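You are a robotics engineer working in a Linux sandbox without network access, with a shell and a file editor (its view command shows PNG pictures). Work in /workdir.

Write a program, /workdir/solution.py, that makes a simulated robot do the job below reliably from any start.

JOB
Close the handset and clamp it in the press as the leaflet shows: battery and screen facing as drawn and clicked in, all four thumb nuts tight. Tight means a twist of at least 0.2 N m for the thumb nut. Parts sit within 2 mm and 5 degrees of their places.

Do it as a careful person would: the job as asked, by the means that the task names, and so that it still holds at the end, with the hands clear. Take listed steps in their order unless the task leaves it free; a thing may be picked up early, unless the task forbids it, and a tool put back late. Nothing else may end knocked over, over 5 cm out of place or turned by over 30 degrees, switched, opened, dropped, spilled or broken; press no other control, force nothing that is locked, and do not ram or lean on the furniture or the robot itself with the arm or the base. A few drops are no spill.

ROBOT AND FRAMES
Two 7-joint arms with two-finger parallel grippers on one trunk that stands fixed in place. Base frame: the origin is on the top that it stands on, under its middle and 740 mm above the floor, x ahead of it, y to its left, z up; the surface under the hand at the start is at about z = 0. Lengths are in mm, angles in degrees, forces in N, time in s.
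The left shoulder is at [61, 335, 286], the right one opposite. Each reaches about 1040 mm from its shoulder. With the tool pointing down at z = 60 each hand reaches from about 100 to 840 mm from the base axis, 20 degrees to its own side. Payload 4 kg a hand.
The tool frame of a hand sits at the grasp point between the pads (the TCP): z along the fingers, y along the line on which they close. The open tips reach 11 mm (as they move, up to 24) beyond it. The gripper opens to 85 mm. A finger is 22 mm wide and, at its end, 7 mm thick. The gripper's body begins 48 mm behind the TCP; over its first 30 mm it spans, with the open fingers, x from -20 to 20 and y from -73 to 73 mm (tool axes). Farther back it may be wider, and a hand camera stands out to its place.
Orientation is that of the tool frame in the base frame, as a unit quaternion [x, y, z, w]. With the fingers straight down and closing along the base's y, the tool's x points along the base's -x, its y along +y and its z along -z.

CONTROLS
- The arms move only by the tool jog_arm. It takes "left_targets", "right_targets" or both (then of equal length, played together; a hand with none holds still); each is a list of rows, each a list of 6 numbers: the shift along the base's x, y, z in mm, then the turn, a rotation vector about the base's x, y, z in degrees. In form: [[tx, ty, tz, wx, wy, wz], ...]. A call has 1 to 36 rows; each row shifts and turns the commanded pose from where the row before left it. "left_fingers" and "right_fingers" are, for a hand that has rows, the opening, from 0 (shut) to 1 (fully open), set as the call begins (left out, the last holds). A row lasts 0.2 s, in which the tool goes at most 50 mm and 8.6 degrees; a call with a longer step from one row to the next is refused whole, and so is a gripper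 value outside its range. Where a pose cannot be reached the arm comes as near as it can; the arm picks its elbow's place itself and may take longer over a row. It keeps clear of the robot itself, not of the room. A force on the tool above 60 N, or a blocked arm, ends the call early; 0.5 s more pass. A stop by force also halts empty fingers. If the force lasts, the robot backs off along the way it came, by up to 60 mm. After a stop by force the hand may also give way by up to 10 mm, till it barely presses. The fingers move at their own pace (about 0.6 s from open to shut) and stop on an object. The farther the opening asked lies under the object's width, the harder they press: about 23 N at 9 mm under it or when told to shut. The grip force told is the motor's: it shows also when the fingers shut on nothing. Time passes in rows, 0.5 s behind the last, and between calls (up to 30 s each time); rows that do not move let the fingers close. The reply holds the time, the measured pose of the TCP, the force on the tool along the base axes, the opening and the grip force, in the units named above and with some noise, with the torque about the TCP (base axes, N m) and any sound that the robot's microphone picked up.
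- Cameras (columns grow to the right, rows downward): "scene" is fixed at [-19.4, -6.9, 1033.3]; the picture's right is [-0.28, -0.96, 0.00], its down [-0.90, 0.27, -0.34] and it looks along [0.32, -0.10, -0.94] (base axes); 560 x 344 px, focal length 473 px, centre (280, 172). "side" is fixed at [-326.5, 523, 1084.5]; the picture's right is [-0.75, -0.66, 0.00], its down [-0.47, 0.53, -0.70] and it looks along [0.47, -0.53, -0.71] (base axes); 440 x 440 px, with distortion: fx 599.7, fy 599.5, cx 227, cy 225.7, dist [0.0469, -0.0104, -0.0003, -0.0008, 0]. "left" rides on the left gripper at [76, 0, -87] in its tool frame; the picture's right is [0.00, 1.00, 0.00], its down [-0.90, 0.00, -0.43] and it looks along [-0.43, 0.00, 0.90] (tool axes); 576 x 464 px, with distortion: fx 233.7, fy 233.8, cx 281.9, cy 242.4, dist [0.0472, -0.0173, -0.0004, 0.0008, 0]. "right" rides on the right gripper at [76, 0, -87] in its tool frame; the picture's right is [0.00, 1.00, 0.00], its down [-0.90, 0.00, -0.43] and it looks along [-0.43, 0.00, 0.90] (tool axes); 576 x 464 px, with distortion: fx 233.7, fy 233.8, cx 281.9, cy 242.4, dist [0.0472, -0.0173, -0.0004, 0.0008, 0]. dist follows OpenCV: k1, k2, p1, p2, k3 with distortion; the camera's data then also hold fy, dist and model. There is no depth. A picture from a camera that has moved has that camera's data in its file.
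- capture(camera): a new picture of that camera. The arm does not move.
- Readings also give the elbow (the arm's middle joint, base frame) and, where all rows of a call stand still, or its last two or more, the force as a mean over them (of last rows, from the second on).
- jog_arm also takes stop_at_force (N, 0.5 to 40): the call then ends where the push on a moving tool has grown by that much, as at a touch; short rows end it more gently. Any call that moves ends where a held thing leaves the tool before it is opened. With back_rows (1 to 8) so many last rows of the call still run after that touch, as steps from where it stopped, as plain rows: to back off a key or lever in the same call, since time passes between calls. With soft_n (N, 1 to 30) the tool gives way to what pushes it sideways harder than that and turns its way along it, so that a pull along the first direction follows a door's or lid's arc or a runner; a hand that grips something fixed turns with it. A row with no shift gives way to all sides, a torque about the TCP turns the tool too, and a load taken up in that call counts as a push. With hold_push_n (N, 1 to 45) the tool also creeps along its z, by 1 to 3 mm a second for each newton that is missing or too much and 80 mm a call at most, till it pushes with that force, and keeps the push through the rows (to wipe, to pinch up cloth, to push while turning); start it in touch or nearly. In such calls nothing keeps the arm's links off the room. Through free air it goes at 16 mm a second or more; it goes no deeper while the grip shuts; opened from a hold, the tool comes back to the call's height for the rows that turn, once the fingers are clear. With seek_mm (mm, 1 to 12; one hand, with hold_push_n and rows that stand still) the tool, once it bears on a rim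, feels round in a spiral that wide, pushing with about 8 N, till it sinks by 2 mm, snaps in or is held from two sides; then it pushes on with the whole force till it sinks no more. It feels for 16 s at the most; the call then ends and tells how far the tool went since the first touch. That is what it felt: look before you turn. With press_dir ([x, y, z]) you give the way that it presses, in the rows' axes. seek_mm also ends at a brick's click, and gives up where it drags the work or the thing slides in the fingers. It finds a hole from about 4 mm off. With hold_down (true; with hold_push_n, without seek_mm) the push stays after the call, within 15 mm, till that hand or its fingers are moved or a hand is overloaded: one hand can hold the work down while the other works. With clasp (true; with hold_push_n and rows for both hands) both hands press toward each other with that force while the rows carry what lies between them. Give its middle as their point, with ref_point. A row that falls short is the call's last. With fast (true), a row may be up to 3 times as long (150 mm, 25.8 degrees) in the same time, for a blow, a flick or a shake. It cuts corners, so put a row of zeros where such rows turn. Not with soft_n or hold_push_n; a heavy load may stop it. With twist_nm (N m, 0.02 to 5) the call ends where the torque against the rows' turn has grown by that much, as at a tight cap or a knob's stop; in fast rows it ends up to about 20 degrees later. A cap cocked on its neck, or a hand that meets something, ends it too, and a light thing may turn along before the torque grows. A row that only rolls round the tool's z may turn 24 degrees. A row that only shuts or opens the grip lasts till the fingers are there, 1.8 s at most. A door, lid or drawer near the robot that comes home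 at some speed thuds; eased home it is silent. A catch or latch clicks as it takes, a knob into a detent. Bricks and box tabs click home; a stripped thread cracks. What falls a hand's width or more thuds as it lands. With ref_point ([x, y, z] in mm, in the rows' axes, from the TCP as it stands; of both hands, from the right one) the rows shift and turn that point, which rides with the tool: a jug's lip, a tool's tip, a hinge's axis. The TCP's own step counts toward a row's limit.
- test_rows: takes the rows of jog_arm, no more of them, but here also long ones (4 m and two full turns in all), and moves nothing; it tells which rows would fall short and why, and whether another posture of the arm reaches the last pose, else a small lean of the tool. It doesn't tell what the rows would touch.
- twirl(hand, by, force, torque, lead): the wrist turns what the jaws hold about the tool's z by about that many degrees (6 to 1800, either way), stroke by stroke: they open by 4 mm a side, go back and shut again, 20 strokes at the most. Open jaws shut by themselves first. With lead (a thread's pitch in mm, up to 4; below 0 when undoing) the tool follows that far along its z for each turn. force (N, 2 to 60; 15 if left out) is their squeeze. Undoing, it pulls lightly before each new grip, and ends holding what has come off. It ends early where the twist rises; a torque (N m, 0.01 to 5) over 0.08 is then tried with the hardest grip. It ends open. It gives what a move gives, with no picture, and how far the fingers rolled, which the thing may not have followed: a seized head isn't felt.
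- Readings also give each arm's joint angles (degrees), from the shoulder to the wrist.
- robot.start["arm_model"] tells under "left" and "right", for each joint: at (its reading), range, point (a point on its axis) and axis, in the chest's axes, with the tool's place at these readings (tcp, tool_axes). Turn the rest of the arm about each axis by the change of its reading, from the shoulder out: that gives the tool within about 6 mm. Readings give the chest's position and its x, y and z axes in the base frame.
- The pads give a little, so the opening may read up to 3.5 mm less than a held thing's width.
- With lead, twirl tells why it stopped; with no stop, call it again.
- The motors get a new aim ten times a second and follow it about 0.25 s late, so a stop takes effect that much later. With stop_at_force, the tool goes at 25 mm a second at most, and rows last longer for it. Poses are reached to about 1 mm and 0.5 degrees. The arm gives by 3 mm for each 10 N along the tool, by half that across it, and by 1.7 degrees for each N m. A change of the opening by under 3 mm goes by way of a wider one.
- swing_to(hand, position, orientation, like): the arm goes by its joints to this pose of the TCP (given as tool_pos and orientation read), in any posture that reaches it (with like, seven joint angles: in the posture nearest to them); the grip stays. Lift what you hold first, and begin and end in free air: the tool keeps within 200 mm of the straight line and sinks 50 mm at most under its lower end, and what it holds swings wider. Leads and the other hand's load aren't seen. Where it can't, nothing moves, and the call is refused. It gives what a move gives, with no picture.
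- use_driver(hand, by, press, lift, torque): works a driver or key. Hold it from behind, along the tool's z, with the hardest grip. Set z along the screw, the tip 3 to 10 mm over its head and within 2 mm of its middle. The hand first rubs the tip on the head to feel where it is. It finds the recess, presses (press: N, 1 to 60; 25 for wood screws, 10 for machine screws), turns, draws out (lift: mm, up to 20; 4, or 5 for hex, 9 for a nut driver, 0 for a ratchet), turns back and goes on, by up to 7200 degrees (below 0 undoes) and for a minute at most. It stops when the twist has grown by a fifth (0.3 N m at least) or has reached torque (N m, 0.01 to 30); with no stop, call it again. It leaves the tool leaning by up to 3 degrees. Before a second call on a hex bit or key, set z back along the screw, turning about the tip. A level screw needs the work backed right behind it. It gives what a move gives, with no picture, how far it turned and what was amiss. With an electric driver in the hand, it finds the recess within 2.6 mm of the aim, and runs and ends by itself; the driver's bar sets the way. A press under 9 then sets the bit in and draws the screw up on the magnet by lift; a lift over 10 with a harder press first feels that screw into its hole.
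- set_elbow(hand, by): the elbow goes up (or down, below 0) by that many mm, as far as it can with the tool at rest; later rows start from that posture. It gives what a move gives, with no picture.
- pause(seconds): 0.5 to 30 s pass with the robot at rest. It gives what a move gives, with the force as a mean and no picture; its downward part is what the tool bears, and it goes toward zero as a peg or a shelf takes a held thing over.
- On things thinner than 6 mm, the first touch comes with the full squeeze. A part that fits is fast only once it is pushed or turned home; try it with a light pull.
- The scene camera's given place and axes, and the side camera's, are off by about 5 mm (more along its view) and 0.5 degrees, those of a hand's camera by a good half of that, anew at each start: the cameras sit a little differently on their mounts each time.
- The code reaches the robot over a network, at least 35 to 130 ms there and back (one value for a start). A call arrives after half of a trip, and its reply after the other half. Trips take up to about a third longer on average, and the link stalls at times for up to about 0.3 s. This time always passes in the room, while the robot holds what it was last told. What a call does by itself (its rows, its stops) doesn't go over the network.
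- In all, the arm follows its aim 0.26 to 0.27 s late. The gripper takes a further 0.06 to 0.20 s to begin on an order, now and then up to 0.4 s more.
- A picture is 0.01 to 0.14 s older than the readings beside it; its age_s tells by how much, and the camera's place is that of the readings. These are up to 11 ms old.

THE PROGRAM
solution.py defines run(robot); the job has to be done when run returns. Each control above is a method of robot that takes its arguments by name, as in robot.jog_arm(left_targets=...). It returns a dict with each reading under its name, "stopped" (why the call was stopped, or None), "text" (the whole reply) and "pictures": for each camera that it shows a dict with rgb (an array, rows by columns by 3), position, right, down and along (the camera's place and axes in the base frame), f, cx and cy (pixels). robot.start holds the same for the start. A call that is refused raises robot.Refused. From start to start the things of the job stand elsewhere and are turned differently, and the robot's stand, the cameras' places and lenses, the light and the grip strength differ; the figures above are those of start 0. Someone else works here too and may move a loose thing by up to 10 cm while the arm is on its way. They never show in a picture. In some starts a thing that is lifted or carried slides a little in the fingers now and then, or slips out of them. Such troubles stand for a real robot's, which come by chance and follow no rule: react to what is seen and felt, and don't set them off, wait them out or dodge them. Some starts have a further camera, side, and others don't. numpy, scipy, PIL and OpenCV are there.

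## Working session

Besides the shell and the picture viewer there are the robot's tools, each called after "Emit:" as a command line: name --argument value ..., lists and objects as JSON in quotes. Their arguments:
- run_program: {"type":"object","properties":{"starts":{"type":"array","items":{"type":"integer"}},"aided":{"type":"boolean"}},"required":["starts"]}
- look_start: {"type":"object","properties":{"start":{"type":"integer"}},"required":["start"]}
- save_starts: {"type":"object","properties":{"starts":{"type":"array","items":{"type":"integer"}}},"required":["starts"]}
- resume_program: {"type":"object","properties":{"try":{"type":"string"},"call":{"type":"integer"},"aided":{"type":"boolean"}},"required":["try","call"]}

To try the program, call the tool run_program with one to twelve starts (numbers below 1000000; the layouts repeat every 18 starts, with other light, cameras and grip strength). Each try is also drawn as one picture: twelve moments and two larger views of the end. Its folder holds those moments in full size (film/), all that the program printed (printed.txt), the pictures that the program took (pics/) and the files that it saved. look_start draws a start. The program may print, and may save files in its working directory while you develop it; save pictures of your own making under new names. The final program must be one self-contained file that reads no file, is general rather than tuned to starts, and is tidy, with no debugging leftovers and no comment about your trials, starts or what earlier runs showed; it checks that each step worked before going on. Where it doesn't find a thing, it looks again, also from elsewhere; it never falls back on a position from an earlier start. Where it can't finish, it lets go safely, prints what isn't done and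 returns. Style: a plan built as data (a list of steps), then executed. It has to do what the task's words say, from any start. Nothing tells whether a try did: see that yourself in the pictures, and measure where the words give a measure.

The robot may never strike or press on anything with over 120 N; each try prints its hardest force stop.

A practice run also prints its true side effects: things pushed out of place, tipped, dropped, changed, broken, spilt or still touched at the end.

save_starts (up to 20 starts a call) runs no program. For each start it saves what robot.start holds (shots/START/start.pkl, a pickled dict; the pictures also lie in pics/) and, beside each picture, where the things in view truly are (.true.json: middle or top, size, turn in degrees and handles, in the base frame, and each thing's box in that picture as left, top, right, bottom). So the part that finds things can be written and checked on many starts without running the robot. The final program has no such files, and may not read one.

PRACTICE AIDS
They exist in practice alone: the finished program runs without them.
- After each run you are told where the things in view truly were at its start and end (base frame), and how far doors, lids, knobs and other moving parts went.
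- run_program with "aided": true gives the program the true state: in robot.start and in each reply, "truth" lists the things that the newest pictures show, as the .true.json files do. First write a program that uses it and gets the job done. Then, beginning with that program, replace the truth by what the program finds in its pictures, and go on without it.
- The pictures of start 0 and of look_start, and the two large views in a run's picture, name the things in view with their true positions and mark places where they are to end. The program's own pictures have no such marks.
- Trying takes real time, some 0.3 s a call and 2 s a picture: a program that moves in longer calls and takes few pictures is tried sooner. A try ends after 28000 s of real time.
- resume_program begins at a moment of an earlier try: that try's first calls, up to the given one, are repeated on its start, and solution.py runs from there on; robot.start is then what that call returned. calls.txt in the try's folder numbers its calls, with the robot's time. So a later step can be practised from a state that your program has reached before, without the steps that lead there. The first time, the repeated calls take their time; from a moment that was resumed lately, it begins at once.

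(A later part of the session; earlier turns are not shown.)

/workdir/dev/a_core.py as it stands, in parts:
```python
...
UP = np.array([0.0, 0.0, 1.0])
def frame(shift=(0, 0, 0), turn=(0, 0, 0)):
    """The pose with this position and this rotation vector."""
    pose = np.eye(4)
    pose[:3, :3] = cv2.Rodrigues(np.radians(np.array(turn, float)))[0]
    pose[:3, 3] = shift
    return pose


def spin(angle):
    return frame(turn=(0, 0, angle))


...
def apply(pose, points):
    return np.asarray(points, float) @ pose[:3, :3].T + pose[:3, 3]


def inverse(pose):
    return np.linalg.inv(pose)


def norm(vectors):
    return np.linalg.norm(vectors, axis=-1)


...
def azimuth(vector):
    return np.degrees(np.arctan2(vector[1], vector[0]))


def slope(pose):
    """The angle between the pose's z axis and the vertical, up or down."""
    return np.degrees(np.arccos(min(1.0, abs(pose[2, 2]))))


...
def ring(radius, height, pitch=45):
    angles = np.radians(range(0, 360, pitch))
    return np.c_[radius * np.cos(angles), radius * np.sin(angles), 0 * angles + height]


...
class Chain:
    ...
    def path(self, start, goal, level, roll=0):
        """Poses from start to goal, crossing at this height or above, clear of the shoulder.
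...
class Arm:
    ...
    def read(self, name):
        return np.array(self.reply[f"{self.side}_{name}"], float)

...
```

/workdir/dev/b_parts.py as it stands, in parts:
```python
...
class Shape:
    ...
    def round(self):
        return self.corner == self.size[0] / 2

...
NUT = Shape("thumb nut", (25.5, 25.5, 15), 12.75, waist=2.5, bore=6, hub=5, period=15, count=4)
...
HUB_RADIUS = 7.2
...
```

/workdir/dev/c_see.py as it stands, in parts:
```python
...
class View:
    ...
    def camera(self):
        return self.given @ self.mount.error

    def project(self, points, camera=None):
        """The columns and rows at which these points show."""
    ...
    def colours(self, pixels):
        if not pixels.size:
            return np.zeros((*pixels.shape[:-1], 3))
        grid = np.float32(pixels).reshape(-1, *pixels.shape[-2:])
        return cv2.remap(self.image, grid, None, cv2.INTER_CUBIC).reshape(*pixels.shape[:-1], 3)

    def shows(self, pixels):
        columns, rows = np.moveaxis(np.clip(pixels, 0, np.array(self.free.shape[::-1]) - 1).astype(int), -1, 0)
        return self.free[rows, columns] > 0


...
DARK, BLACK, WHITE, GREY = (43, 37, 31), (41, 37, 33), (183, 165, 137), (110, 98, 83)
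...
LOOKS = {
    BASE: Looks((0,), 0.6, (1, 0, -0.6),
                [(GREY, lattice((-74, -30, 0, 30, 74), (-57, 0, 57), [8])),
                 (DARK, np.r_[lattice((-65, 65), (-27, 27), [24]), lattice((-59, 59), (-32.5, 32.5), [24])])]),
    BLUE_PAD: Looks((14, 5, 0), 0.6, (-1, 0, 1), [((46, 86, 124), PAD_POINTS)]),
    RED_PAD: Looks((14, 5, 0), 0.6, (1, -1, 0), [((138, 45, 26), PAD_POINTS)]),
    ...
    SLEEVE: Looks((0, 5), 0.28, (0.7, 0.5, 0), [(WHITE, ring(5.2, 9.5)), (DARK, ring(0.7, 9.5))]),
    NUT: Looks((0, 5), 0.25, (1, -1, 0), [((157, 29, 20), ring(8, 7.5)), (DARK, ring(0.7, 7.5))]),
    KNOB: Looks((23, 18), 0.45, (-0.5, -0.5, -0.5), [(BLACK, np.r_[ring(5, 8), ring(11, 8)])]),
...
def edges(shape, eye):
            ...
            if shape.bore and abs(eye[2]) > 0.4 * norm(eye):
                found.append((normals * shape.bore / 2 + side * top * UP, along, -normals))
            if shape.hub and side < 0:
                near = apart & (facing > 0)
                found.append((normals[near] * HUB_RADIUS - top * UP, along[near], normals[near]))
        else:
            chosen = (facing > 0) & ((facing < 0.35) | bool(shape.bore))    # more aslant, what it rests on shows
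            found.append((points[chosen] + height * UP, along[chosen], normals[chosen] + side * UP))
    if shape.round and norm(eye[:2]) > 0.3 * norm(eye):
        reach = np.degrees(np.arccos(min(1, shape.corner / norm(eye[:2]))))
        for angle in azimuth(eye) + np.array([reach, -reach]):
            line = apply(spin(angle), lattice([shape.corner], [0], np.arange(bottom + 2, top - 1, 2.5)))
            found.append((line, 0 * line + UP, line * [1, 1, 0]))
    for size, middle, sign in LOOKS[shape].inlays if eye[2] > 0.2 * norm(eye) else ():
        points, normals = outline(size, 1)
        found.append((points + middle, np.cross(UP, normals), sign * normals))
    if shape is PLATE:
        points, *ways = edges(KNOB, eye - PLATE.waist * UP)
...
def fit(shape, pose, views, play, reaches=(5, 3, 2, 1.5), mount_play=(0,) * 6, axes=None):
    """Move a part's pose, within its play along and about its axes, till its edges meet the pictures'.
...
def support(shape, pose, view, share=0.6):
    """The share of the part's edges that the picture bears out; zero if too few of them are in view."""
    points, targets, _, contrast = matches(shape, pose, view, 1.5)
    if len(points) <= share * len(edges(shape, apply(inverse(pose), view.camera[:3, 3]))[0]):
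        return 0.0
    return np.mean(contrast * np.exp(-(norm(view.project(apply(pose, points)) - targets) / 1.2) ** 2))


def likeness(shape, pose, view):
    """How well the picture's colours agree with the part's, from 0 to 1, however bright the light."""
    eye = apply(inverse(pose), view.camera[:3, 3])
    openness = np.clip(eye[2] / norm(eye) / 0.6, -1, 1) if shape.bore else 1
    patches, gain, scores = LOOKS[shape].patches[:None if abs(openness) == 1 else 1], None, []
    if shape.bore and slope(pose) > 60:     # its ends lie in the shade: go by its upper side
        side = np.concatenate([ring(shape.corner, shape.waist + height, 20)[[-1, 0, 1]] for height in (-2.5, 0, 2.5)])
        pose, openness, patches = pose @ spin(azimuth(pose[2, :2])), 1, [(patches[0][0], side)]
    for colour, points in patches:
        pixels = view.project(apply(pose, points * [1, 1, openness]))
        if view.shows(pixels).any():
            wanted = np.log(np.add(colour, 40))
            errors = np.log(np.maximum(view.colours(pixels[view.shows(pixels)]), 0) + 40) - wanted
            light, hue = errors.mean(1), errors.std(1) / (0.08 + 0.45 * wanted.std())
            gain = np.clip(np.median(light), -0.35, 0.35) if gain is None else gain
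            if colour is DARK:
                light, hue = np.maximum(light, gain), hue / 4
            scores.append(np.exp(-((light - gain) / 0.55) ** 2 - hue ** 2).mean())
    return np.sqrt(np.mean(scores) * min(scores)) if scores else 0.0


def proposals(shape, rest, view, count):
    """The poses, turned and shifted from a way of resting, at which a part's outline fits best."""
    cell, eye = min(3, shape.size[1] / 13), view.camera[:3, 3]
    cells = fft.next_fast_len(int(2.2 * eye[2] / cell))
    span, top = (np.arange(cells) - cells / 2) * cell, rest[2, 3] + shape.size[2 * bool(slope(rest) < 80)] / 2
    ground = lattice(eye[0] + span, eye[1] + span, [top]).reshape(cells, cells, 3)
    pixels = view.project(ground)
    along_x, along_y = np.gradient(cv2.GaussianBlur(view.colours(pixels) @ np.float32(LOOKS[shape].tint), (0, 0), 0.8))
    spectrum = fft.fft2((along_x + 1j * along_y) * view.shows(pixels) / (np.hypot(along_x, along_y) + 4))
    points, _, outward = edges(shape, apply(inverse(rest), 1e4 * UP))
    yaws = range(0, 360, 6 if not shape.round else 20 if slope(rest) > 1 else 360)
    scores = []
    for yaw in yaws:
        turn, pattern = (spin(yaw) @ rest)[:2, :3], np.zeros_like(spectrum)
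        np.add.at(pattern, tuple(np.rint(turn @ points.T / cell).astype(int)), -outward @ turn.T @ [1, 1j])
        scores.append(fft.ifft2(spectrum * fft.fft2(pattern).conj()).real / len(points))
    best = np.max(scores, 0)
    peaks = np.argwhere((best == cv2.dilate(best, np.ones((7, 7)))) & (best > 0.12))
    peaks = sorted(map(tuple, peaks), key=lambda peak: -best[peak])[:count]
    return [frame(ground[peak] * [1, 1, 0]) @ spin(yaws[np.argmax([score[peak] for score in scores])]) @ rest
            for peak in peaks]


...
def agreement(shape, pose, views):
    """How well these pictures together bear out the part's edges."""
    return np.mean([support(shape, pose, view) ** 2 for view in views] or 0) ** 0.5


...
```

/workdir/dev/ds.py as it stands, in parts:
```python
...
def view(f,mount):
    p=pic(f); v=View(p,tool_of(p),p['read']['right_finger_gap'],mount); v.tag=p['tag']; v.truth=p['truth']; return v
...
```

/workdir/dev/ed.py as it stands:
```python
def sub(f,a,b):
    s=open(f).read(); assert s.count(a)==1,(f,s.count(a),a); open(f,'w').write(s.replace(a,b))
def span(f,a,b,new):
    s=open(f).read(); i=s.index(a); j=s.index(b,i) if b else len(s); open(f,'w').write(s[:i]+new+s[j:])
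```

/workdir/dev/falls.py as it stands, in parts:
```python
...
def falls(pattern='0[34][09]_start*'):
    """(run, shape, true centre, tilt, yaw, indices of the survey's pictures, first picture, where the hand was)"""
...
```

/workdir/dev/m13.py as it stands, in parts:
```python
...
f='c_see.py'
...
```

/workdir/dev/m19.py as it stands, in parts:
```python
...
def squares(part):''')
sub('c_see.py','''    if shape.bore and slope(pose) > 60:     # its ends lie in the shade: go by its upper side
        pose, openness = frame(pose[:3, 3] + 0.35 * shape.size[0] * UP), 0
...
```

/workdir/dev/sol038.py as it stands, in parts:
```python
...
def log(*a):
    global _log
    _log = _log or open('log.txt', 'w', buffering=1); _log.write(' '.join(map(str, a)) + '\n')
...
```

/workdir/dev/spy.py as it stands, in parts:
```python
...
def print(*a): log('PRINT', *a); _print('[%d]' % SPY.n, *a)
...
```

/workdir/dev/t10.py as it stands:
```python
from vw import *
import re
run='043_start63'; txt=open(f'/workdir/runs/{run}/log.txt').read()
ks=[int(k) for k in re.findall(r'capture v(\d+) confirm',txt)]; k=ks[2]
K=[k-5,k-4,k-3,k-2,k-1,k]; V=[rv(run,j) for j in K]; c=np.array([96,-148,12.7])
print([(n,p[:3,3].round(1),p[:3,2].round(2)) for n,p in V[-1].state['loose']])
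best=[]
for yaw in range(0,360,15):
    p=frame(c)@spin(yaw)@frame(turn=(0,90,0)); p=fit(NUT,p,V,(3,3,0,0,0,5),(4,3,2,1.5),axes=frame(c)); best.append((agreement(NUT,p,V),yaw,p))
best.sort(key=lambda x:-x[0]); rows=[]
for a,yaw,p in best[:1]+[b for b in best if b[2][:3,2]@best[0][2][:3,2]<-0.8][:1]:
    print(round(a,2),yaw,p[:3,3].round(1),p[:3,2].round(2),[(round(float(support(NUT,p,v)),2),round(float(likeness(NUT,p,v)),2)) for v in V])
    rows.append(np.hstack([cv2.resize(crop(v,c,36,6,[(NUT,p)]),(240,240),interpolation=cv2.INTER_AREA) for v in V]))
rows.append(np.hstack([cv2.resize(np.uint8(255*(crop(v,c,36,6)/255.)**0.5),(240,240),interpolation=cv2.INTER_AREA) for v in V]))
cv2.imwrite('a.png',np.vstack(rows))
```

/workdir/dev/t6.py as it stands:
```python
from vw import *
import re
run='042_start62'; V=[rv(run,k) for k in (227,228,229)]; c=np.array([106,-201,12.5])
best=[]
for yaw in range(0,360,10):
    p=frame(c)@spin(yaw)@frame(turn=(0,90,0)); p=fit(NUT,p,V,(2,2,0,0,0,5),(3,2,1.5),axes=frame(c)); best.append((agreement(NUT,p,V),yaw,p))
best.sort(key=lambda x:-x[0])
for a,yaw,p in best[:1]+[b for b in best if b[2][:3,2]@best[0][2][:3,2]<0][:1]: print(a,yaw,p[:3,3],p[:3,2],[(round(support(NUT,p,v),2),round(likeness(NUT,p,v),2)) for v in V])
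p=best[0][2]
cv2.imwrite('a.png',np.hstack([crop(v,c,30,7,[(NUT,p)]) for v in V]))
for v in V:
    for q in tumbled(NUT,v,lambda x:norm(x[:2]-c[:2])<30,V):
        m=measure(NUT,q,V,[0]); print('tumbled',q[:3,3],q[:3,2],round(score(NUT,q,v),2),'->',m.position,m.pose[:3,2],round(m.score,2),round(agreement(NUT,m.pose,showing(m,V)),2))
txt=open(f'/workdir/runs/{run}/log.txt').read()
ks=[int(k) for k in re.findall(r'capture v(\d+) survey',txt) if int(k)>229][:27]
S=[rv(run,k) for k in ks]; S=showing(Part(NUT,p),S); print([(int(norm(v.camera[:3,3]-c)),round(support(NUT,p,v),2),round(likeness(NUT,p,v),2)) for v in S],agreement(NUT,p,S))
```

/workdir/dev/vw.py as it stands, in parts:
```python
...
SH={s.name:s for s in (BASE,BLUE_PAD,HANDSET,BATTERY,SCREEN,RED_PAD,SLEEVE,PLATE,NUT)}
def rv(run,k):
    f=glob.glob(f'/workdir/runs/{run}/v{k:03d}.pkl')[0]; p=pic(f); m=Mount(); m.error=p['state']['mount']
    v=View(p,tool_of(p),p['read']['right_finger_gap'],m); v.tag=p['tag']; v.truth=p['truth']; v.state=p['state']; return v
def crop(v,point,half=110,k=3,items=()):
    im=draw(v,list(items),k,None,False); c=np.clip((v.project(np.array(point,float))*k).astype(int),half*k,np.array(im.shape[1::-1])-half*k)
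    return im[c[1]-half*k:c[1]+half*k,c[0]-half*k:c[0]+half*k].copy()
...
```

View /workdir/dev/a.png

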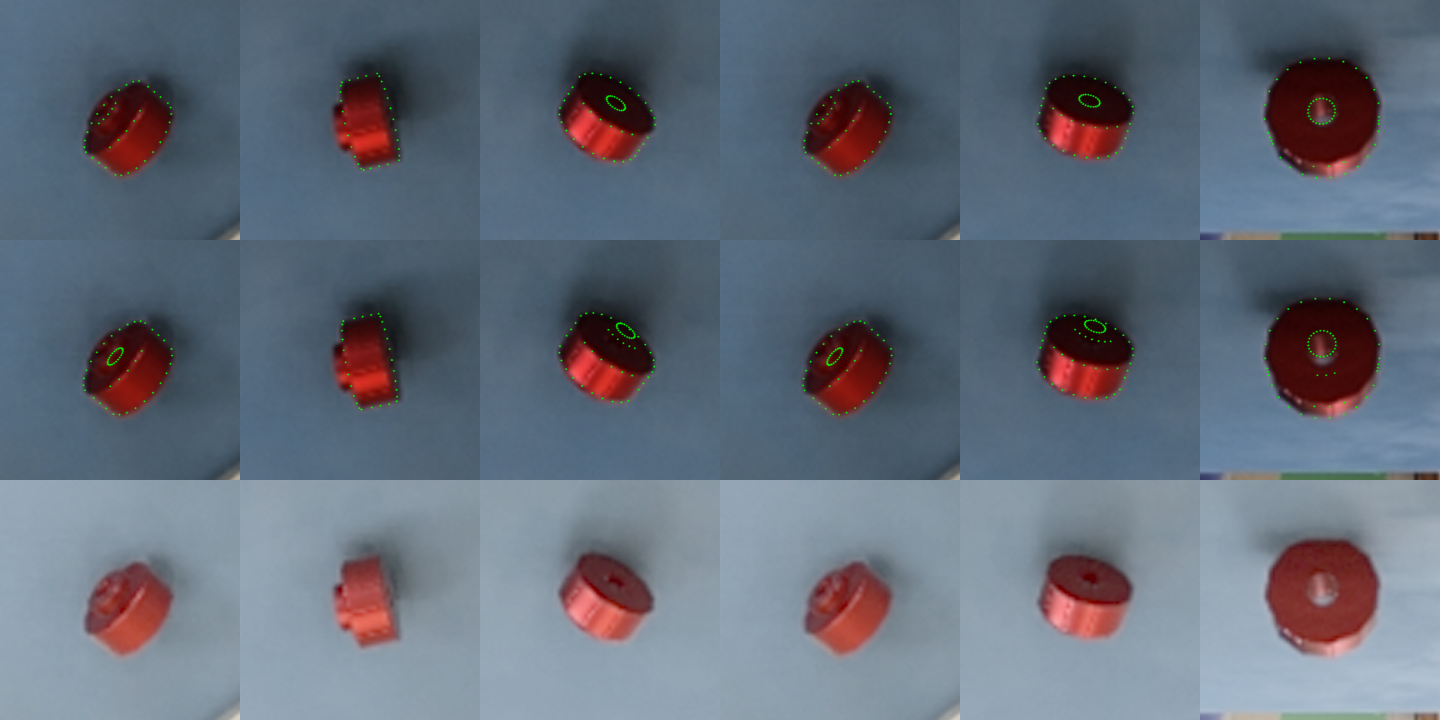

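```bash
cd /workdir/dev; cat > m21.py <<'E'
from ed import *
span('c_see.py','''    openness = np.clip(''','''    for colour, points in patches:''','''    openness = np.clip(eye[2] / norm(eye) / 0.6, -1, 1) if shape.bore else 1
    lying, gain, scores = shape.bore and slope(pose) > 60, None, []
    patches = LOOKS[shape].patches[:1 if lying or abs(openness) < 1 else None]
    if lying and abs(eye[2]) < 0.8 * norm(eye):     # its ends lie in the shade: go by its upper side
        side = np.concatenate([ring(shape.corner, shape.waist + height, 20)[[-1, 0, 1]] for height in (-2.5, 0, 2.5)])
        pose, openness, patches = pose @ spin(azimuth(pose[2, :2])), 1, [(patches[0][0], side)]
''')
sub('c_see.py','''    if shape.round and norm(eye[:2]) > 0.3 * norm(eye):
''','''    if shape.hub:       # seen from the side, the hub's end stands out
        end = normals * HUB_RADIUS - top * UP
        behind = end + (eye - end) * shape.hub / (eye[2] + top)
        chosen = (norm(behind[:, :2]) > shape.corner + 1) & (facing * (eye[2] + top) > 0)
        found.append((end[chosen], along[chosen], 0 * end[chosen] - UP))
    if shape.round and norm(eye[:2]) > 0.3 * norm(eye):
''')
E
PYTHONPATH=. python m21.py; python t10.py; python t6.py | cut -c1-200; python - <<'E'
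import sys; sys.path.insert(0,'/workdir/dev')
from falls import *
F=falls('0[34][029]_start*'); pickle.dump([(f[0],f[1].name,*f[2:]) for f in F],open('falls.pkl','wb'))
print([(f[0],f[3],len(f[5])) for f in F if f[1] is NUT and f[3]>5])
E
```

```text
[('thumb nut', array([  95.9, -148.1,   13.2]), array([ 1.  , -0.02, -0.  ]))]
0.59 15 [  96.5 -148.7   12.7] [1.   0.07 0.  ] [(0.69, 0.97), (0.45, 0.89), (0.53, 0.89), (0.66, 0.96), (0.52, 0.83), (0.68, 0.66)]
0.52 180 [ 100.7 -148.5   12.7] [-1.    0.04  0.  ] [(0.53, 0.97), (0.43, 0.89), (0.52, 0.89), (0.52, 0.97), (0.51, 0.84), (0.57, 0.64)]
0.6102211487430118 0 [ 106.55 -201.39   12.5 ] [ 1.   -0.03  0.  ] [(np.float64(0.68), np.float64(0.86)), (np.float64(0.66), np.float64(0.86)), (np.float64(0.47), np.float64(0.78))]
0.4279239177818335 170 [ 108.58 -201.79   12.5 ] [-0.97  0.23  0.  ] [(np.float64(0.46), np.float64(0.71)), (np.float64(0.51), np.float64(0.7)), (np.float64(0.28), np.float64(0.6))]
tumbled [ 110.88 -191.36   22.  ] [ 1.    0.02 -0.05] 0.47 -> [ 106.63 -201.34   12.68] [ 1.   -0.02  0.  ] 0.51 0.57
tumbled [ 105.97 -198.87   10.  ] [ 1.    0.04 -0.09] 0.3 -> [ 106.63 -201.06   12.7 ] [ 1.   -0.02  0.  ] 0.57 0.59
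tumbled [ 108.93 -199.93   16.  ] [ 0.98  0.06 -0.19] 0.26 -> [ 106.4  -201.61   12.55] [ 1. -0. -0.] 0.52 0.58
[(364, np.float64(0.39), np.float64(0.89)), (329, np.float64(0.64), np.float64(0.9)), (389, np.float64(0.44), np.float64(0.82)), (496, np.float64(0.44), np.float64(0.66)), (498, np.float64(0.42), np.fTraceback (most recent call last):
  File "<stdin>", line 3, in <module>
  File "/workdir/dev/falls.py", line 7, in falls
    run=d.split('/')[-1]; txt=open(d+'/log.txt').read()
                              ~~~~^^^^^^^^^^^^^^
FileNotFoundError: [Errno 2] No such file or directory: '/workdir/runs/032_start0/log.txt'
```

```bash
cd /workdir/dev; cat > t11.py <<'E'
from vw import *
run='043_start63'; V=[rv(run,j) for j in (8,9,10,11,12,13)]; c=np.array([96,-148,12.7]); print([t for t in V[1].truth if 'nut' in t['name']][-1:])
W=[rv(run,j) for j in (132,133,134,135,136,137)]; c2=np.array([373,-237,17.7])
rows=[]
for VV,cc,ks in ((V,c,(0,1)),(W,c2,(0,1,2))):
    best=max((fit(NUT,frame(cc)@spin(yaw)@frame(turn=(0,90,0)),VV,(3,3,0,0,0,5),(4,3,2,1.5),axes=frame(cc)) for yaw in range(0,360,15)),key=lambda p:agreement(NUT,p,VV))
    print(best[:3,3],best[:3,2],[round(float(support(NUT,best,v)),2) for v in VV])
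    rows+=[crop(VV[k],cc,26,8,[(NUT,best)]) for k in ks]
rows.append(rows[0]*0)
cv2.imwrite('a.png',np.vstack([np.hstack(rows[:3]),np.hstack(rows[3:6])]))
E
python t11.py
```

```text
[{'name': 'thumb nut', 'centre': [243.0, -103.0, 56.0], 'size': [26.0, 26.0, 15.0], 'yaw': -170.0, 'tilt': 0, 'foot_top_z': [49.0, 64.0]}]
[  96.52 -148.69   12.7 ] [1.   0.07 0.  ] [0.69, 0.45, 0.53, 0.66, 0.52, 0.68]
[ 374.04 -236.61   17.7 ] [-0.49  0.87  0.  ] [0.77, 0.38, 0.78, 0.67, 0.76, 0.61]
```

View /workdir/dev/a.png

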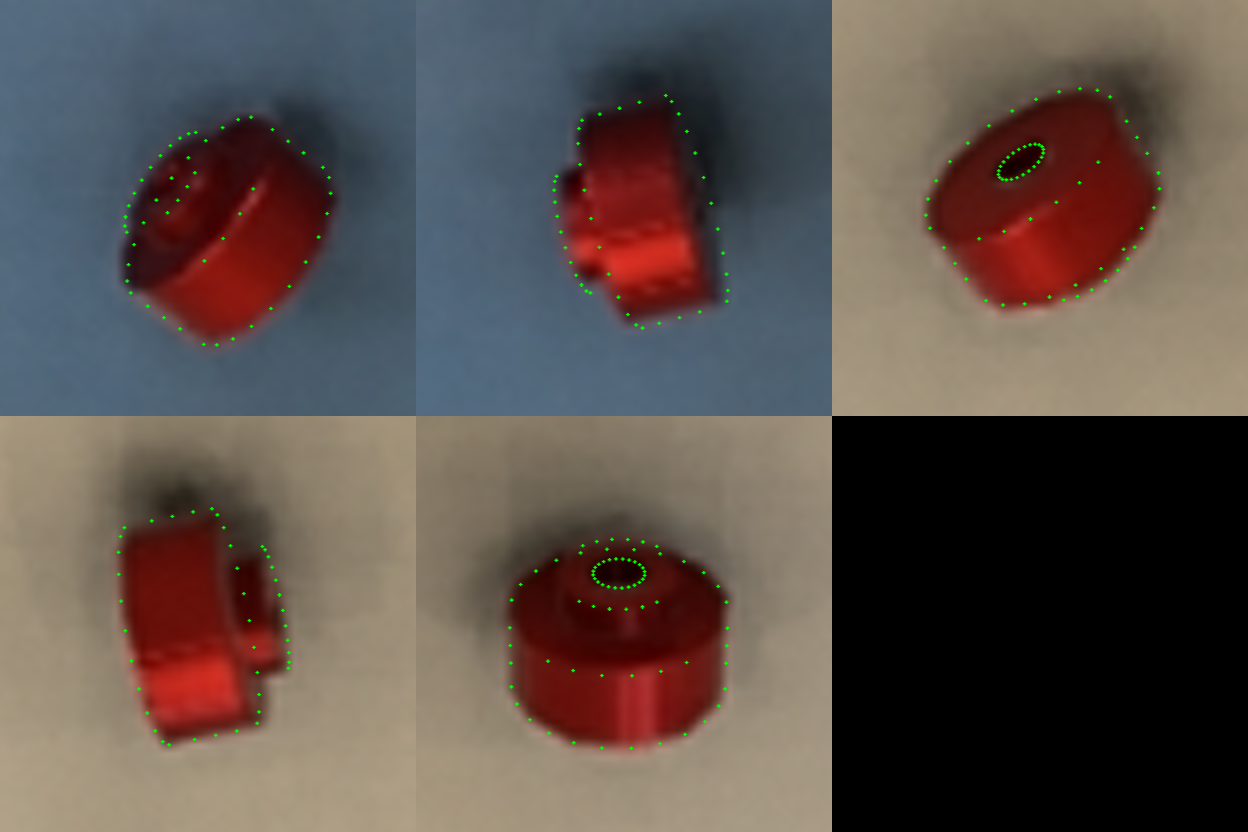

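```bash
cd /workdir/dev; python - <<'E'
import sys; sys.path.insert(0,'/workdir/dev')
from falls import *
F=falls('039_start*')+falls('04[02]_start*'); pickle.dump([(f[0],f[1].name,*f[2:]) for f in F],open('falls.pkl','wb'))
print(len(F),[(f[0][1:3]+f[0][9:],f[3],len(f[5])) for f in F if f[1] is NUT and f[3]>5])
E
timeout 550 python p20.py "sh.name=='thumb nut' and tilt>5"
```

```text
85 [('4020', 180, 11), ('4021', 180, 11), ('4023', 180, 11), ('4262', 90, 29), ('4263', 132, 11), ('4264', 86, 30), ('4265', 180, 11), ('4265', 90, 30), ('4268', 162, 11), ('4268', 180, 11), ('4270', 90, 30), ('4270', 90, 30)]
0/20 umb nut t180: err [ 0.3  0.1 -0.5] tilt 180 yaw 0 sc 0.49 n4 | false [] 14s
0/21 umb nut t180: err [-0.1  0.4 -0.5] tilt 180 yaw 0 sc 0.57 n7 | false [] 14s
0/23 umb nut t180: err [-0.3  0.2  0.5] tilt 179 yaw 0 sc 0.58 n7 | false [] 11s
2/62 umb nut t90: err [-0.1 -0.2  0.5] tilt 90 yaw 0 sc 0.37 n9 | false [] 16s
2/63 umb nut t132: err [-0.1  0.1  0.8] tilt 135 yaw 0 sc 0.50 n4 | false [] 12s
2/64 umb nut t86: err [ 0.3  1.6 -0.3] tilt 90 yaw 0 sc 0.29 n8 | false [] 12s
2/65 umb nut t180: err [-0.1 -0.4  0.8] tilt 179 yaw 0 sc 0.68 n9 | false [] 12s
2/65 umb nut t90: err [ 0.1 -0.3  0.6] tilt 90 yaw 0 sc 0.36 n9 | false [] 15s
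2/68 umb nut t162: err [0.4 0.3 0.5] tilt 164 yaw 0 sc 0.53 n8 | false [] 16s
2/68 umb nut t180: err [-0.3  0.6 -0.5] tilt 180 yaw 0 sc 0.56 n8 | false [] 17s
2/70 umb nut t90: err [-1.  -0.5  0.7] tilt 90 yaw 0 sc 0.42 n7 | false [] 16s
2/70 umb nut t90: err [-0.5  0.2  0.7] tilt 90 yaw 0 sc 0.50 n8 | false [] 14s
```

```bash
cd /workdir/dev; sed -i 's/NUT: Looks((0, 5), 0.25,/NUT: Looks((0, 5), 0.2,/' c_see.py; timeout 280 python p20.py "sh.name=='sleeve' and tilt>5"; cat p11.py | head -30; timeout 290 python p11.py 2>&1 | tail -25
```

```text
0/18 sleeve t90: err [-0.2  0.   1.2] tilt 90 yaw 0 sc 0.45 n8 | false [] 21s
0/18 sleeve t146: err [-0.9 -0.5  1. ] tilt 29 yaw 0 sc 0.54 n9 | false [] 20s
0/19 sleeve t90: err [ 0.5 -0.4  0.2] tilt 90 yaw 0 sc 0.60 n9 | false [] 23s
0/19 sleeve t90: err [ 0.5  0.3 -0. ] tilt 90 yaw 0 sc 0.55 n9 | false [] 20s
0/20 sleeve t180: err [-0.4 -1.  -0.5] tilt 0 yaw 0 sc 0.57 n8 | false [] 25s
0/20 sleeve t162: err [ 0.4 -0.3  0.2] tilt 18 yaw 0 sc 0.70 n8 | false [] 21s
0/22 sleeve t90: err [ 0.1 -0.6  1.2] tilt 90 yaw 0 sc 0.50 n8 | false [] 26s
0/22 sleeve t90: err [-0.3 -0.1  0.1] tilt 90 yaw 0 sc 0.45 n8 | false [] 23s
0/23 sleeve t180: err [-0.4 -0.8 -0.5] tilt 0 yaw 0 sc 0.72 n8 | false [] 22s
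0/24 sleeve t90: err [0.1 0.4 0.1] tilt 90 yaw 0 sc 0.61 n7 | false [] 27s
0/24 sleeve t73: err [-0.1  0.4  1.2] tilt 69 yaw 0 sc 0.62 n7 | false [] 23s
0/25 sleeve t90: err [-0.4  0.2 -0. ] tilt 90 yaw 0 sc 0.53 n9 | false [] 27s
0/26 sleeve t90: err [-0.5 -0.6  0.6] tilt 94 yaw 0 sc 0.74 n9 | false [('0.35', 5)] 32s
2/66 sleeve t90: err [-1.  -0.1  1. ] tilt 90 yaw 0 sc 0.70 n7 | false [] 27s
2/66 sleeve t90: err [-0.3  0.1  1.2] tilt 91 yaw 0 sc 0.64 n9 | false [] 22s
2/66 sleeve t90: err [-1.4  0.3  0.1] tilt 90 yaw 0 sc 0.66 n9 | false [] 29s
2/67 sleeve t90: err [ 0.8 -0.4  1. ] tilt 90 yaw 0 sc 0.47 n10 | false [] 26s
2/67 sleeve t90: err [ 0.6 -0.4  0.2] tilt 90 yaw 0 sc 0.49 n9 | false [] 24s
2/67 sleeve t180: MISSED | false [] 17s
from ds import *
from multiprocessing import Pool
def one(s):
    V=views(s); P=truths(s); out=[]; found=[]; t=time.time()
    st=pickle.load(open(RUNS[s]+'/start.pkl','rb')); fixed=TRUNK+[column(Chain(st,'right').shoulder,94,340)]
    for sh in (BASE,BLUE_PAD,HANDSET,BATTERY,SCREEN,RED_PAD,PLATE,NUT,SLEEVE):
        solids=fixed+[x for p in found for x in p.solids()]
        def vacant(pt): return pt[0]>-25 and all(x.distance(np.r_[pt[:2],x.pose[2,3]])>3 for x in solids if x.pose[2,3]<60 or x is fixed[-1]) and (not found or pt[0]<found[0].position[0]+175 and pt[1]<found[0].position[1]+(200 if sh.bore else 400))
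        F=find(sh,V[:9] if sh is not BASE else V[:5],sh.count+1,lambda p:float(vacant(p)),LOOKS[sh].levels)
        if len(F)>sh.count: F[-1].score>0.3 and print(s,'EXTRA',sh.name,F[-1].position,round(F[-1].score,2),round(slope(F[-1].pose)),len(F[-1].views))
        F=F[:sh.count]; found+=F; T=[p for p in P if p.shape is sh]
        for f in F:
            p=min(T,key=lambda p:norm(p.position-f.position)); e=step_to(p.pose,f.pose)
            hv=[v for v in V[9:] if v.tag.endswith(sh.name) and norm(apply(inverse(v.tool),f.position)[:2])<14]
            h=measure(sh,f.pose,f.views+hv[:1],LOOKS[sh].levels); h.pose=fit(sh,h.pose,hv[:1],(3,3,0,0,0,0 if sh.bore else 3),(3,2,1.5)) if hv else h.pose; eh=step_to(p.pose,h.pose)
            out.append((s,sh.name,e,eh,f.score,len(f.views),p.tilt,slope(f.pose),slope(h.pose),score(sh,h.pose,hv[0]) if hv else -1,f.position))
        if len(F)<len(T): print(s,'MISSING',sh.name,[p.position for p in T if all(norm(p.position-f.position)>10 for f in F)])
    return out,time.time()-t
if __name__=='__main__':
    R=Pool(2).map(one,range(18)); print('time',np.mean([r[1] for r in R])); R=[x for r in R for x in r[0]]
    for n in dict.fromkeys(r[1] for r in R):
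        A=[r for r in R if r[1]==n]; good=[r for r in A if norm(r[2][:3])<4 and r[6]<3 and r[7]<1]
        for r in A:
            if not any(r is g for g in good) or (n in('open handset','battery','screen') and abs(r[2][5])>3): print('    ODD',r[0],r[1],r[10],r[2][:3],'score %.2f n%d tilt %d/%.0f/%.0f hover %.2f'%r[4:10])
        E=np.array([r[2] for r in good]); H=np.array([r[3] for r in good]); E[:,5]=(E[:,5]+90)%180-90; H[:,5]=(H[:,5]+90)%180-90; k=[0,1,2,5]
        print(n,len(good),'survey',E[:,k].mean(0),E[:,k].std(0),'hover',H[:,k].mean(0),H[:,k].std(0),'minscore',np.sort([r[4] for r in good])[:3],np.sort([r[9] for r in good if r[9]>=0])[:4])
open handset 18 survey [ 0.02 -0.01  0.   -0.01] [0.36 0.42 0.   0.3 ] hover [-0.13  0.14  0.   -0.02] [0.44 0.45 0.   0.24] minscore [0.59 0.61 0.63] [0.74 0.83 0.83 0.83]
    ODD 2 battery [353.37 181.11  14.13] [ 0.37  1.11 -1.87] score 0.74 n2 tilt 0/3/0 hover 0.70
    ODD 5 battery [291.91 239.43   7.  ] [-3.09  3.43 -9.  ] score 0.65 n1 tilt 0/0/0 hover 0.72
    ODD 8 battery [335.31 256.12   7.  ] [-0.69  4.12 -9.  ] score 0.64 n1 tilt 0/0/0 hover 0.74
    ODD 9 battery [270.15 239.09   2.  ] [ -4.85   4.09 -14.  ] score 0.57 n1 tilt 0/0/0 hover 0.70
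    ODD 10 battery [352.11 233.71   7.  ] [-0.89  3.71 -9.  ] score 0.62 n1 tilt 0/0/0 hover 0.70
    ODD 12 battery [313.64 246.57   7.  ] [-1.36  3.57 -9.  ] score 0.64 n1 tilt 0/0/0 hover 0.69
    ODD 13 battery [300.25 232.95   7.  ] [-2.75  2.95 -9.  ] score 0.61 n1 tilt 0/0/0 hover 0.70
    ODD 17 battery [337.33 200.93   7.  ] [-0.67  2.93 -9.  ] score 0.51 n1 tilt 0/0/0 hover 0.62
battery 10 survey [ 0.48  0.24 -0.    0.14] [0.57 0.62 0.   0.36] hover [ 0.23 -0.13  0.    0.05] [0.36 0.56 0.   0.31] minscore [0.69 0.72 0.73] [0.66 0.68 0.69 0.69]
screen 18 survey [-0.04  0.23 -0.   -0.09] [0.46 0.5  0.   0.23] hover [-0.06 -0.05  0.   -0.03] [0.54 0.48 0.   0.25] minscore [0.77 0.77 0.79] [0.81 0.82 0.83 0.84]
    ODD 2 red pad [427.02 105.19  15.73] [ 0.02  0.19 -0.77] score 0.97 n2 tilt 0/2/0 hover 0.87
red pad 17 survey [ 0.11  0.24  0.   -0.05] [0.55 0.43 0.   0.24] hover [-0.28  0.08  0.   -0.02] [0.54 0.4  0.   0.25] minscore [0.75 0.75 0.75] [0.85 0.88 0.89 0.9 ]
clear plate 18 survey [ 0.33 -0.    0.    0.01] [0.35 0.48 0.   0.24] hover [0.26 0.22 0.   0.02] [0.65 0.29 0.   0.23] minscore [0.5  0.62 0.68] [0.61 0.62 0.68 0.68]
    ODD 1 thumb nut [ 364.76 -466.01    7.5 ] [ 0.76 -1.01 -0.5 ] score 0.47 n3 tilt 4/0/0 hover 0.54
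    ODD 3 thumb nut [ 264.94 -413.51   10.28] [-0.06  0.49  0.28] score 0.80 n5 tilt 37/36/36 hover 0.89
    ODD 11 thumb nut [ 202.49 -411.64   10.38] [0.49 0.36 0.38] score 0.57 n5 tilt 26/22/24 hover 0.90
    ODD 12 thumb nut [  79.82 -247.34   12.5 ] [2.82 2.66 5.  ] score 0.39 n2 tilt 0/0/0 hover 0.19
    ODD 17 thumb nut [ 196.26 -187.89    9.25] [-0.74  0.11 -0.75] score 0.72 n8 tilt 24/23/22 hover 0.78
thumb nut 67 survey [-0.12 -0.08  0.    0.  ] [0.62 0.49 0.   0.  ] hover [-0.03  0.03  0.    0.  ] [0.48 0.48 0.   0.  ] minscore [0.31 0.31 0.34] [0.01 0.48 0.54 0.57]
    ODD 0 sleeve [ 192.83 -283.03    7.2 ] [-1.17 -0.03  0.2 ] score 0.49 n5 tilt 90/90/90 hover 0.32
    ODD 7 sleeve [ 391.95 -685.87    9.5 ] [-0.05 -2.87 -5.  ] score 0.55 n1 tilt 0/0/0 hover 0.74
    ODD 9 sleeve [ 431.9  -138.56   15.83] [-0.1  -0.56  1.33] score 0.87 n3 tilt 0/1/1 hover 0.79
    ODD 12 sleeve [ 298.1 -367.9    7.2] [0.1 0.1 0.2] score 0.52 n5 tilt 90/90/90 hover 0.04
sleeve 67 survey [-0.38 -0.12  0.    0.  ] [0.66 0.5  0.   0.  ] hover [-0.39 -0.05  0.02  0.  ] [0.52 0.55 0.15 0.  ] minscore [0.37 0.44 0.51] [0.02 0.59 0.62 0.63]
```

```bash
cd /workdir/dev; cat > t12.py <<'E'
from vw import *
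import re
ims=[]
for d in sorted(glob.glob('/workdir/runs/03[89]_start*')+glob.glob('/workdir/runs/04[0-3]_start*')):
    run=d.split('/')[-1]; txt=open(d+'/log.txt').read()
    for m in re.finditer(r'capture v(\d+) confirm (sleeve|thumb nut)',txt):
        k=int(m[1]); sh=SH[m[2]]; S=pic(f'{d}/v{k:03d}.pkl')
        L=[p for n,p in S['state']['loose'] if n==m[2] and slope(p)>60]
        if not L: continue
        v=rv(run,k); p=min(L,key=lambda p:norm(apply(inverse(v.tool),p[:3,3])[:2]))
        if norm(apply(inverse(v.tool),p[:3,3])[:2])>14: continue
        p=fit(sh,p,[v],(3,3,0,0,0,3),(3,2,1.5),axes=frame(p[:3,3])); e=apply(inverse(p),v.camera[:3,3])
        print(run,k,sh.name,'along %.2f up %.2f support %.2f like %.2f'%(abs(e[2])/norm(e),(v.camera[2,3]-p[2,3])/norm(e),support(sh,p,v),likeness(sh,p,v)))
        ims.append(cv2.resize(crop(v,p[:3,3],30,4,[(sh,p)]),(160,160),interpolation=cv2.INTER_AREA))
ims=(ims+[ims[0]*0]*32)[:32]; cv2.imwrite('a.png',np.vstack([np.hstack(ims[i:i+8]) for i in range(0,32,8)]))
E
python t12.py
```

```text
040_start18 92 sleeve along 0.94 up 0.35 support 0.49 like 0.60
040_start18 97 sleeve along 0.78 up 0.62 support 0.68 like 0.96
040_start18 100 sleeve along 0.94 up 0.35 support 0.48 like 0.45
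040_start19 55 sleeve along 0.69 up 0.72 support 0.82 like 0.94
040_start19 58 sleeve along 0.93 up 0.37 support 0.68 like 0.55
040_start22 96 sleeve along 0.78 up 0.63 support 0.77 like 0.93
040_start22 99 sleeve along 0.93 up 0.37 support 0.61 like 0.25
040_start24 94 sleeve along 0.72 up 0.69 support 0.81 like 0.99
040_start24 97 sleeve along 0.94 up 0.34 support 0.87 like 0.88
040_start24 112 sleeve along 0.75 up 0.85 support 0.89 like 0.96
040_start24 127 sleeve along 0.75 up 0.85 support 0.88 like 0.96
040_start26 55 sleeve along 0.94 up 0.34 support 0.71 like 0.36
040_start26 69 sleeve along 0.94 up 0.35 support 0.75 like 0.39
040_start26 83 sleeve along 0.63 up 0.77 support 0.90 like 0.95
040_start26 86 sleeve along 0.94 up 0.35 support 0.72 like 0.45
041_start54 42 sleeve along 0.93 up 0.36 support 0.48 like 0.46
042_start62 191 thumb nut along 0.19 up 0.98 support 0.14 like 0.17
042_start62 226 thumb nut along 0.19 up 0.98 support 0.48 like 0.94
042_start64 274 thumb nut along 0.89 up 0.65 support 0.89 like 0.97
042_start65 177 thumb nut along 0.59 up 0.81 support 0.84 like 0.89
042_start65 217 thumb nut along 0.89 up 0.46 support 0.80 like 0.96
042_start66 87 sleeve along 0.94 up 0.35 support 0.71 like 0.94
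042_start66 92 sleeve along 0.94 up 0.32 support 0.53 like 0.41
042_start66 107 sleeve along 0.28 up 0.96 support 0.83 like 0.93
042_start66 115 sleeve along 0.01 up 0.89 support 0.95 like 0.93
042_start66 121 sleeve along 0.94 up 0.33 support 0.63 like 0.32
042_start67 127 sleeve along 0.94 up 0.34 support 0.64 like 0.45
042_start67 145 sleeve along 0.94 up 0.35 support 0.65 like 0.58
042_start67 150 sleeve along 0.93 up 0.36 support 0.88 like 0.72
042_start70 205 thumb nut along 0.76 up 0.65 support 0.76 like 0.90
042_start70 211 thumb nut along 0.90 up 0.45 support 0.70 like 0.88
042_start70 220 thumb nut along 0.68 up 0.73 support 0.52 like 0.68
042_start70 226 thumb nut along 0.90 up 0.44 support 0.59 like 0.86
042_start70 264 thumb nut along 0.90 up 0.44 support 0.64 like 0.71
043_start63 13 thumb nut along 0.95 up 0.31 support 0.64 like 0.68
043_start63 51 thumb nut along 0.95 up 0.32 support 0.66 like 0.65
043_start63 89 thumb nut along 0.95 up 0.31 support 0.69 like 0.66
043_start63 127 thumb nut along 0.95 up 0.31 support 0.81 like 0.56
043_start63 137 thumb nut along 0.33 up 0.92 support 0.57 like 0.94
```

View /workdir/dev/a.png

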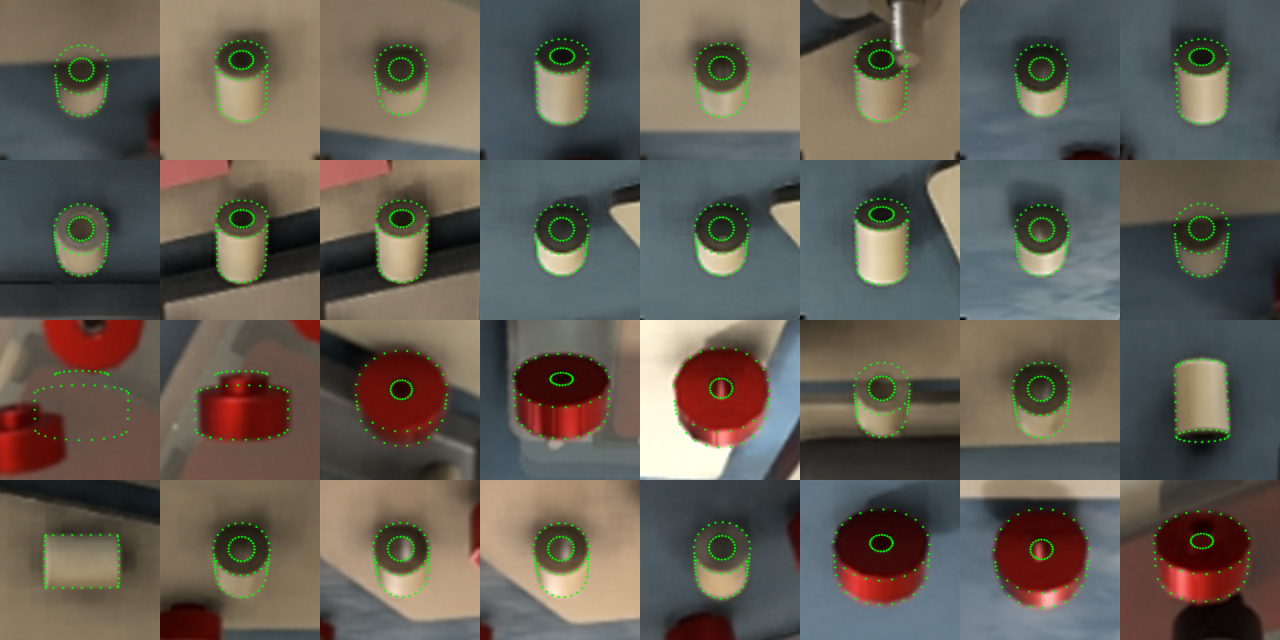

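```bash
cd /workdir/dev; cat > m22.py <<'E'
from ed import *
span('c_see.py','def likeness(','def proposals(','''def resemblance(patches, pose, view):
    """How well the picture's colours agree with the patches', from 0 to 1, however bright the light."""
    gain, scores = None, []
    for colour, points in patches:
        pixels = view.project(apply(pose, points))
        if view.shows(pixels).any():
            wanted = np.log(np.add(colour, 40))
            errors = np.log(np.maximum(view.colours(pixels[view.shows(pixels)]), 0) + 40) - wanted
            light, hue = errors.mean(1), errors.std(1) / (0.08 + 0.45 * wanted.std())
            gain = np.clip(np.median(light), -0.35, 0.35) if gain is None else gain
            if colour is DARK:
                light, hue = np.maximum(light, gain), hue / 4
            scores.append(np.exp(-((light - gain) / 0.55) ** 2 - hue ** 2).mean())
    return np.sqrt(np.mean(scores) * min(scores)) if scores else 0.0


def likeness(shape, pose, view):
    """How well the picture's colours agree with the part's. A round one's hole shows only from near its axis."""
    eye = apply(inverse(pose), view.camera[:3, 3])
    openness = np.clip(eye[2] / norm(eye) / 0.6, -1, 1) if shape.bore else 1
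    patches = [(colour, points * [1, 1, openness]) for colour, points in LOOKS[shape].patches]
    if not shape.bore or slope(pose) < 60:
        return resemblance(patches if abs(openness) == 1 else patches[:1], pose, view)
    side = np.concatenate([ring(shape.corner, shape.waist + height, 20)[[-1, 0, 1]] for height in (-2.5, 0, 2.5)])
    upper = resemblance([(patches[0][0], side)], pose @ spin(azimuth(pose[2, :2])), view)   # its ends lie in the shade
    return max(upper, resemblance(patches[:1], pose, view) * (abs(openness) == 1))


''')
E
PYTHONPATH=. python m22.py; python t12.py | awk '{print $3,$(NF-2),$NF}' | tr '\n' ';'; timeout 280 python p20.py "(sh.name=='sleeve' and 60<tilt<120 and run[-1] in '8267') or (sh.name=='thumb nut' and 60<tilt<120)"
```

```text
sleeve 0.49 0.97;sleeve 0.68 0.96;sleeve 0.48 0.98;sleeve 0.82 0.94;sleeve 0.68 0.99;sleeve 0.77 0.93;sleeve 0.61 0.97;sleeve 0.81 0.99;sleeve 0.87 0.96;sleeve 0.89 0.96;sleeve 0.88 0.96;sleeve 0.71 0.97;sleeve 0.75 0.97;sleeve 0.90 0.95;sleeve 0.72 0.97;sleeve 0.48 1.00;thumb 0.14 0.17;thumb 0.48 0.94;thumb 0.89 0.97;thumb 0.84 0.89;thumb 0.80 0.96;sleeve 0.71 0.94;sleeve 0.53 0.94;sleeve 0.83 0.93;sleeve 0.95 0.93;sleeve 0.63 0.94;sleeve 0.64 0.95;sleeve 0.65 0.94;sleeve 0.88 0.84;thumb 0.76 0.90;thumb 0.70 0.88;thumb 0.52 0.68;thumb 0.59 0.86;thumb 0.64 0.71;thumb 0.64 0.68;thumb 0.66 0.65;thumb 0.69 0.66;thumb 0.81 0.56;thumb 0.57 0.94;0/18 sleeve t90: err [-0.2  0.   1.2] tilt 90 yaw 0 sc 0.45 n8 | false [] 22s
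0/22 sleeve t90: err [ 0.1 -0.6  1.2] tilt 90 yaw 0 sc 0.50 n8 | false [] 26s
0/22 sleeve t90: err [-0.3 -0.1  0.1] tilt 90 yaw 0 sc 0.45 n8 | false [] 21s
0/26 sleeve t90: err [-0.5 -0.6  0.6] tilt 94 yaw 0 sc 0.74 n9 | false [('0.35', 5)] 29s
2/62 umb nut t90: err [-0.1 -0.2  0.5] tilt 90 yaw 0 sc 0.39 n9 | false [] 19s
2/64 umb nut t86: err [ 0.3  1.6 -0.3] tilt 90 yaw 0 sc 0.29 n8 | false [] 15s
2/65 umb nut t90: err [ 0.1 -0.3  0.6] tilt 90 yaw 0 sc 0.36 n9 | false [] 18s
2/66 sleeve t90: err [-1.  -0.1  1. ] tilt 90 yaw 0 sc 0.70 n7 | false [] 25s
2/66 sleeve t90: err [-0.3  0.1  1.2] tilt 91 yaw 0 sc 0.64 n9 | false [] 20s
2/66 sleeve t90: err [-1.4  0.3  0.1] tilt 90 yaw 0 sc 0.66 n9 | false [] 31s
2/67 sleeve t90: err [ 0.8 -0.4  1. ] tilt 90 yaw 0 sc 0.47 n10 | false [] 26s
2/67 sleeve t90: err [ 0.6 -0.4  0.2] tilt 90 yaw 0 sc 0.49 n9 | false [] 27s
2/70 umb nut t90: err [-1.  -0.5  0.7] tilt 90 yaw 0 sc 0.42 n7 | false [] 22s
2/70 umb nut t90: err [-0.5  0.2  0.7] tilt 90 yaw 0 sc 0.50 n8 | false [] 17s
```

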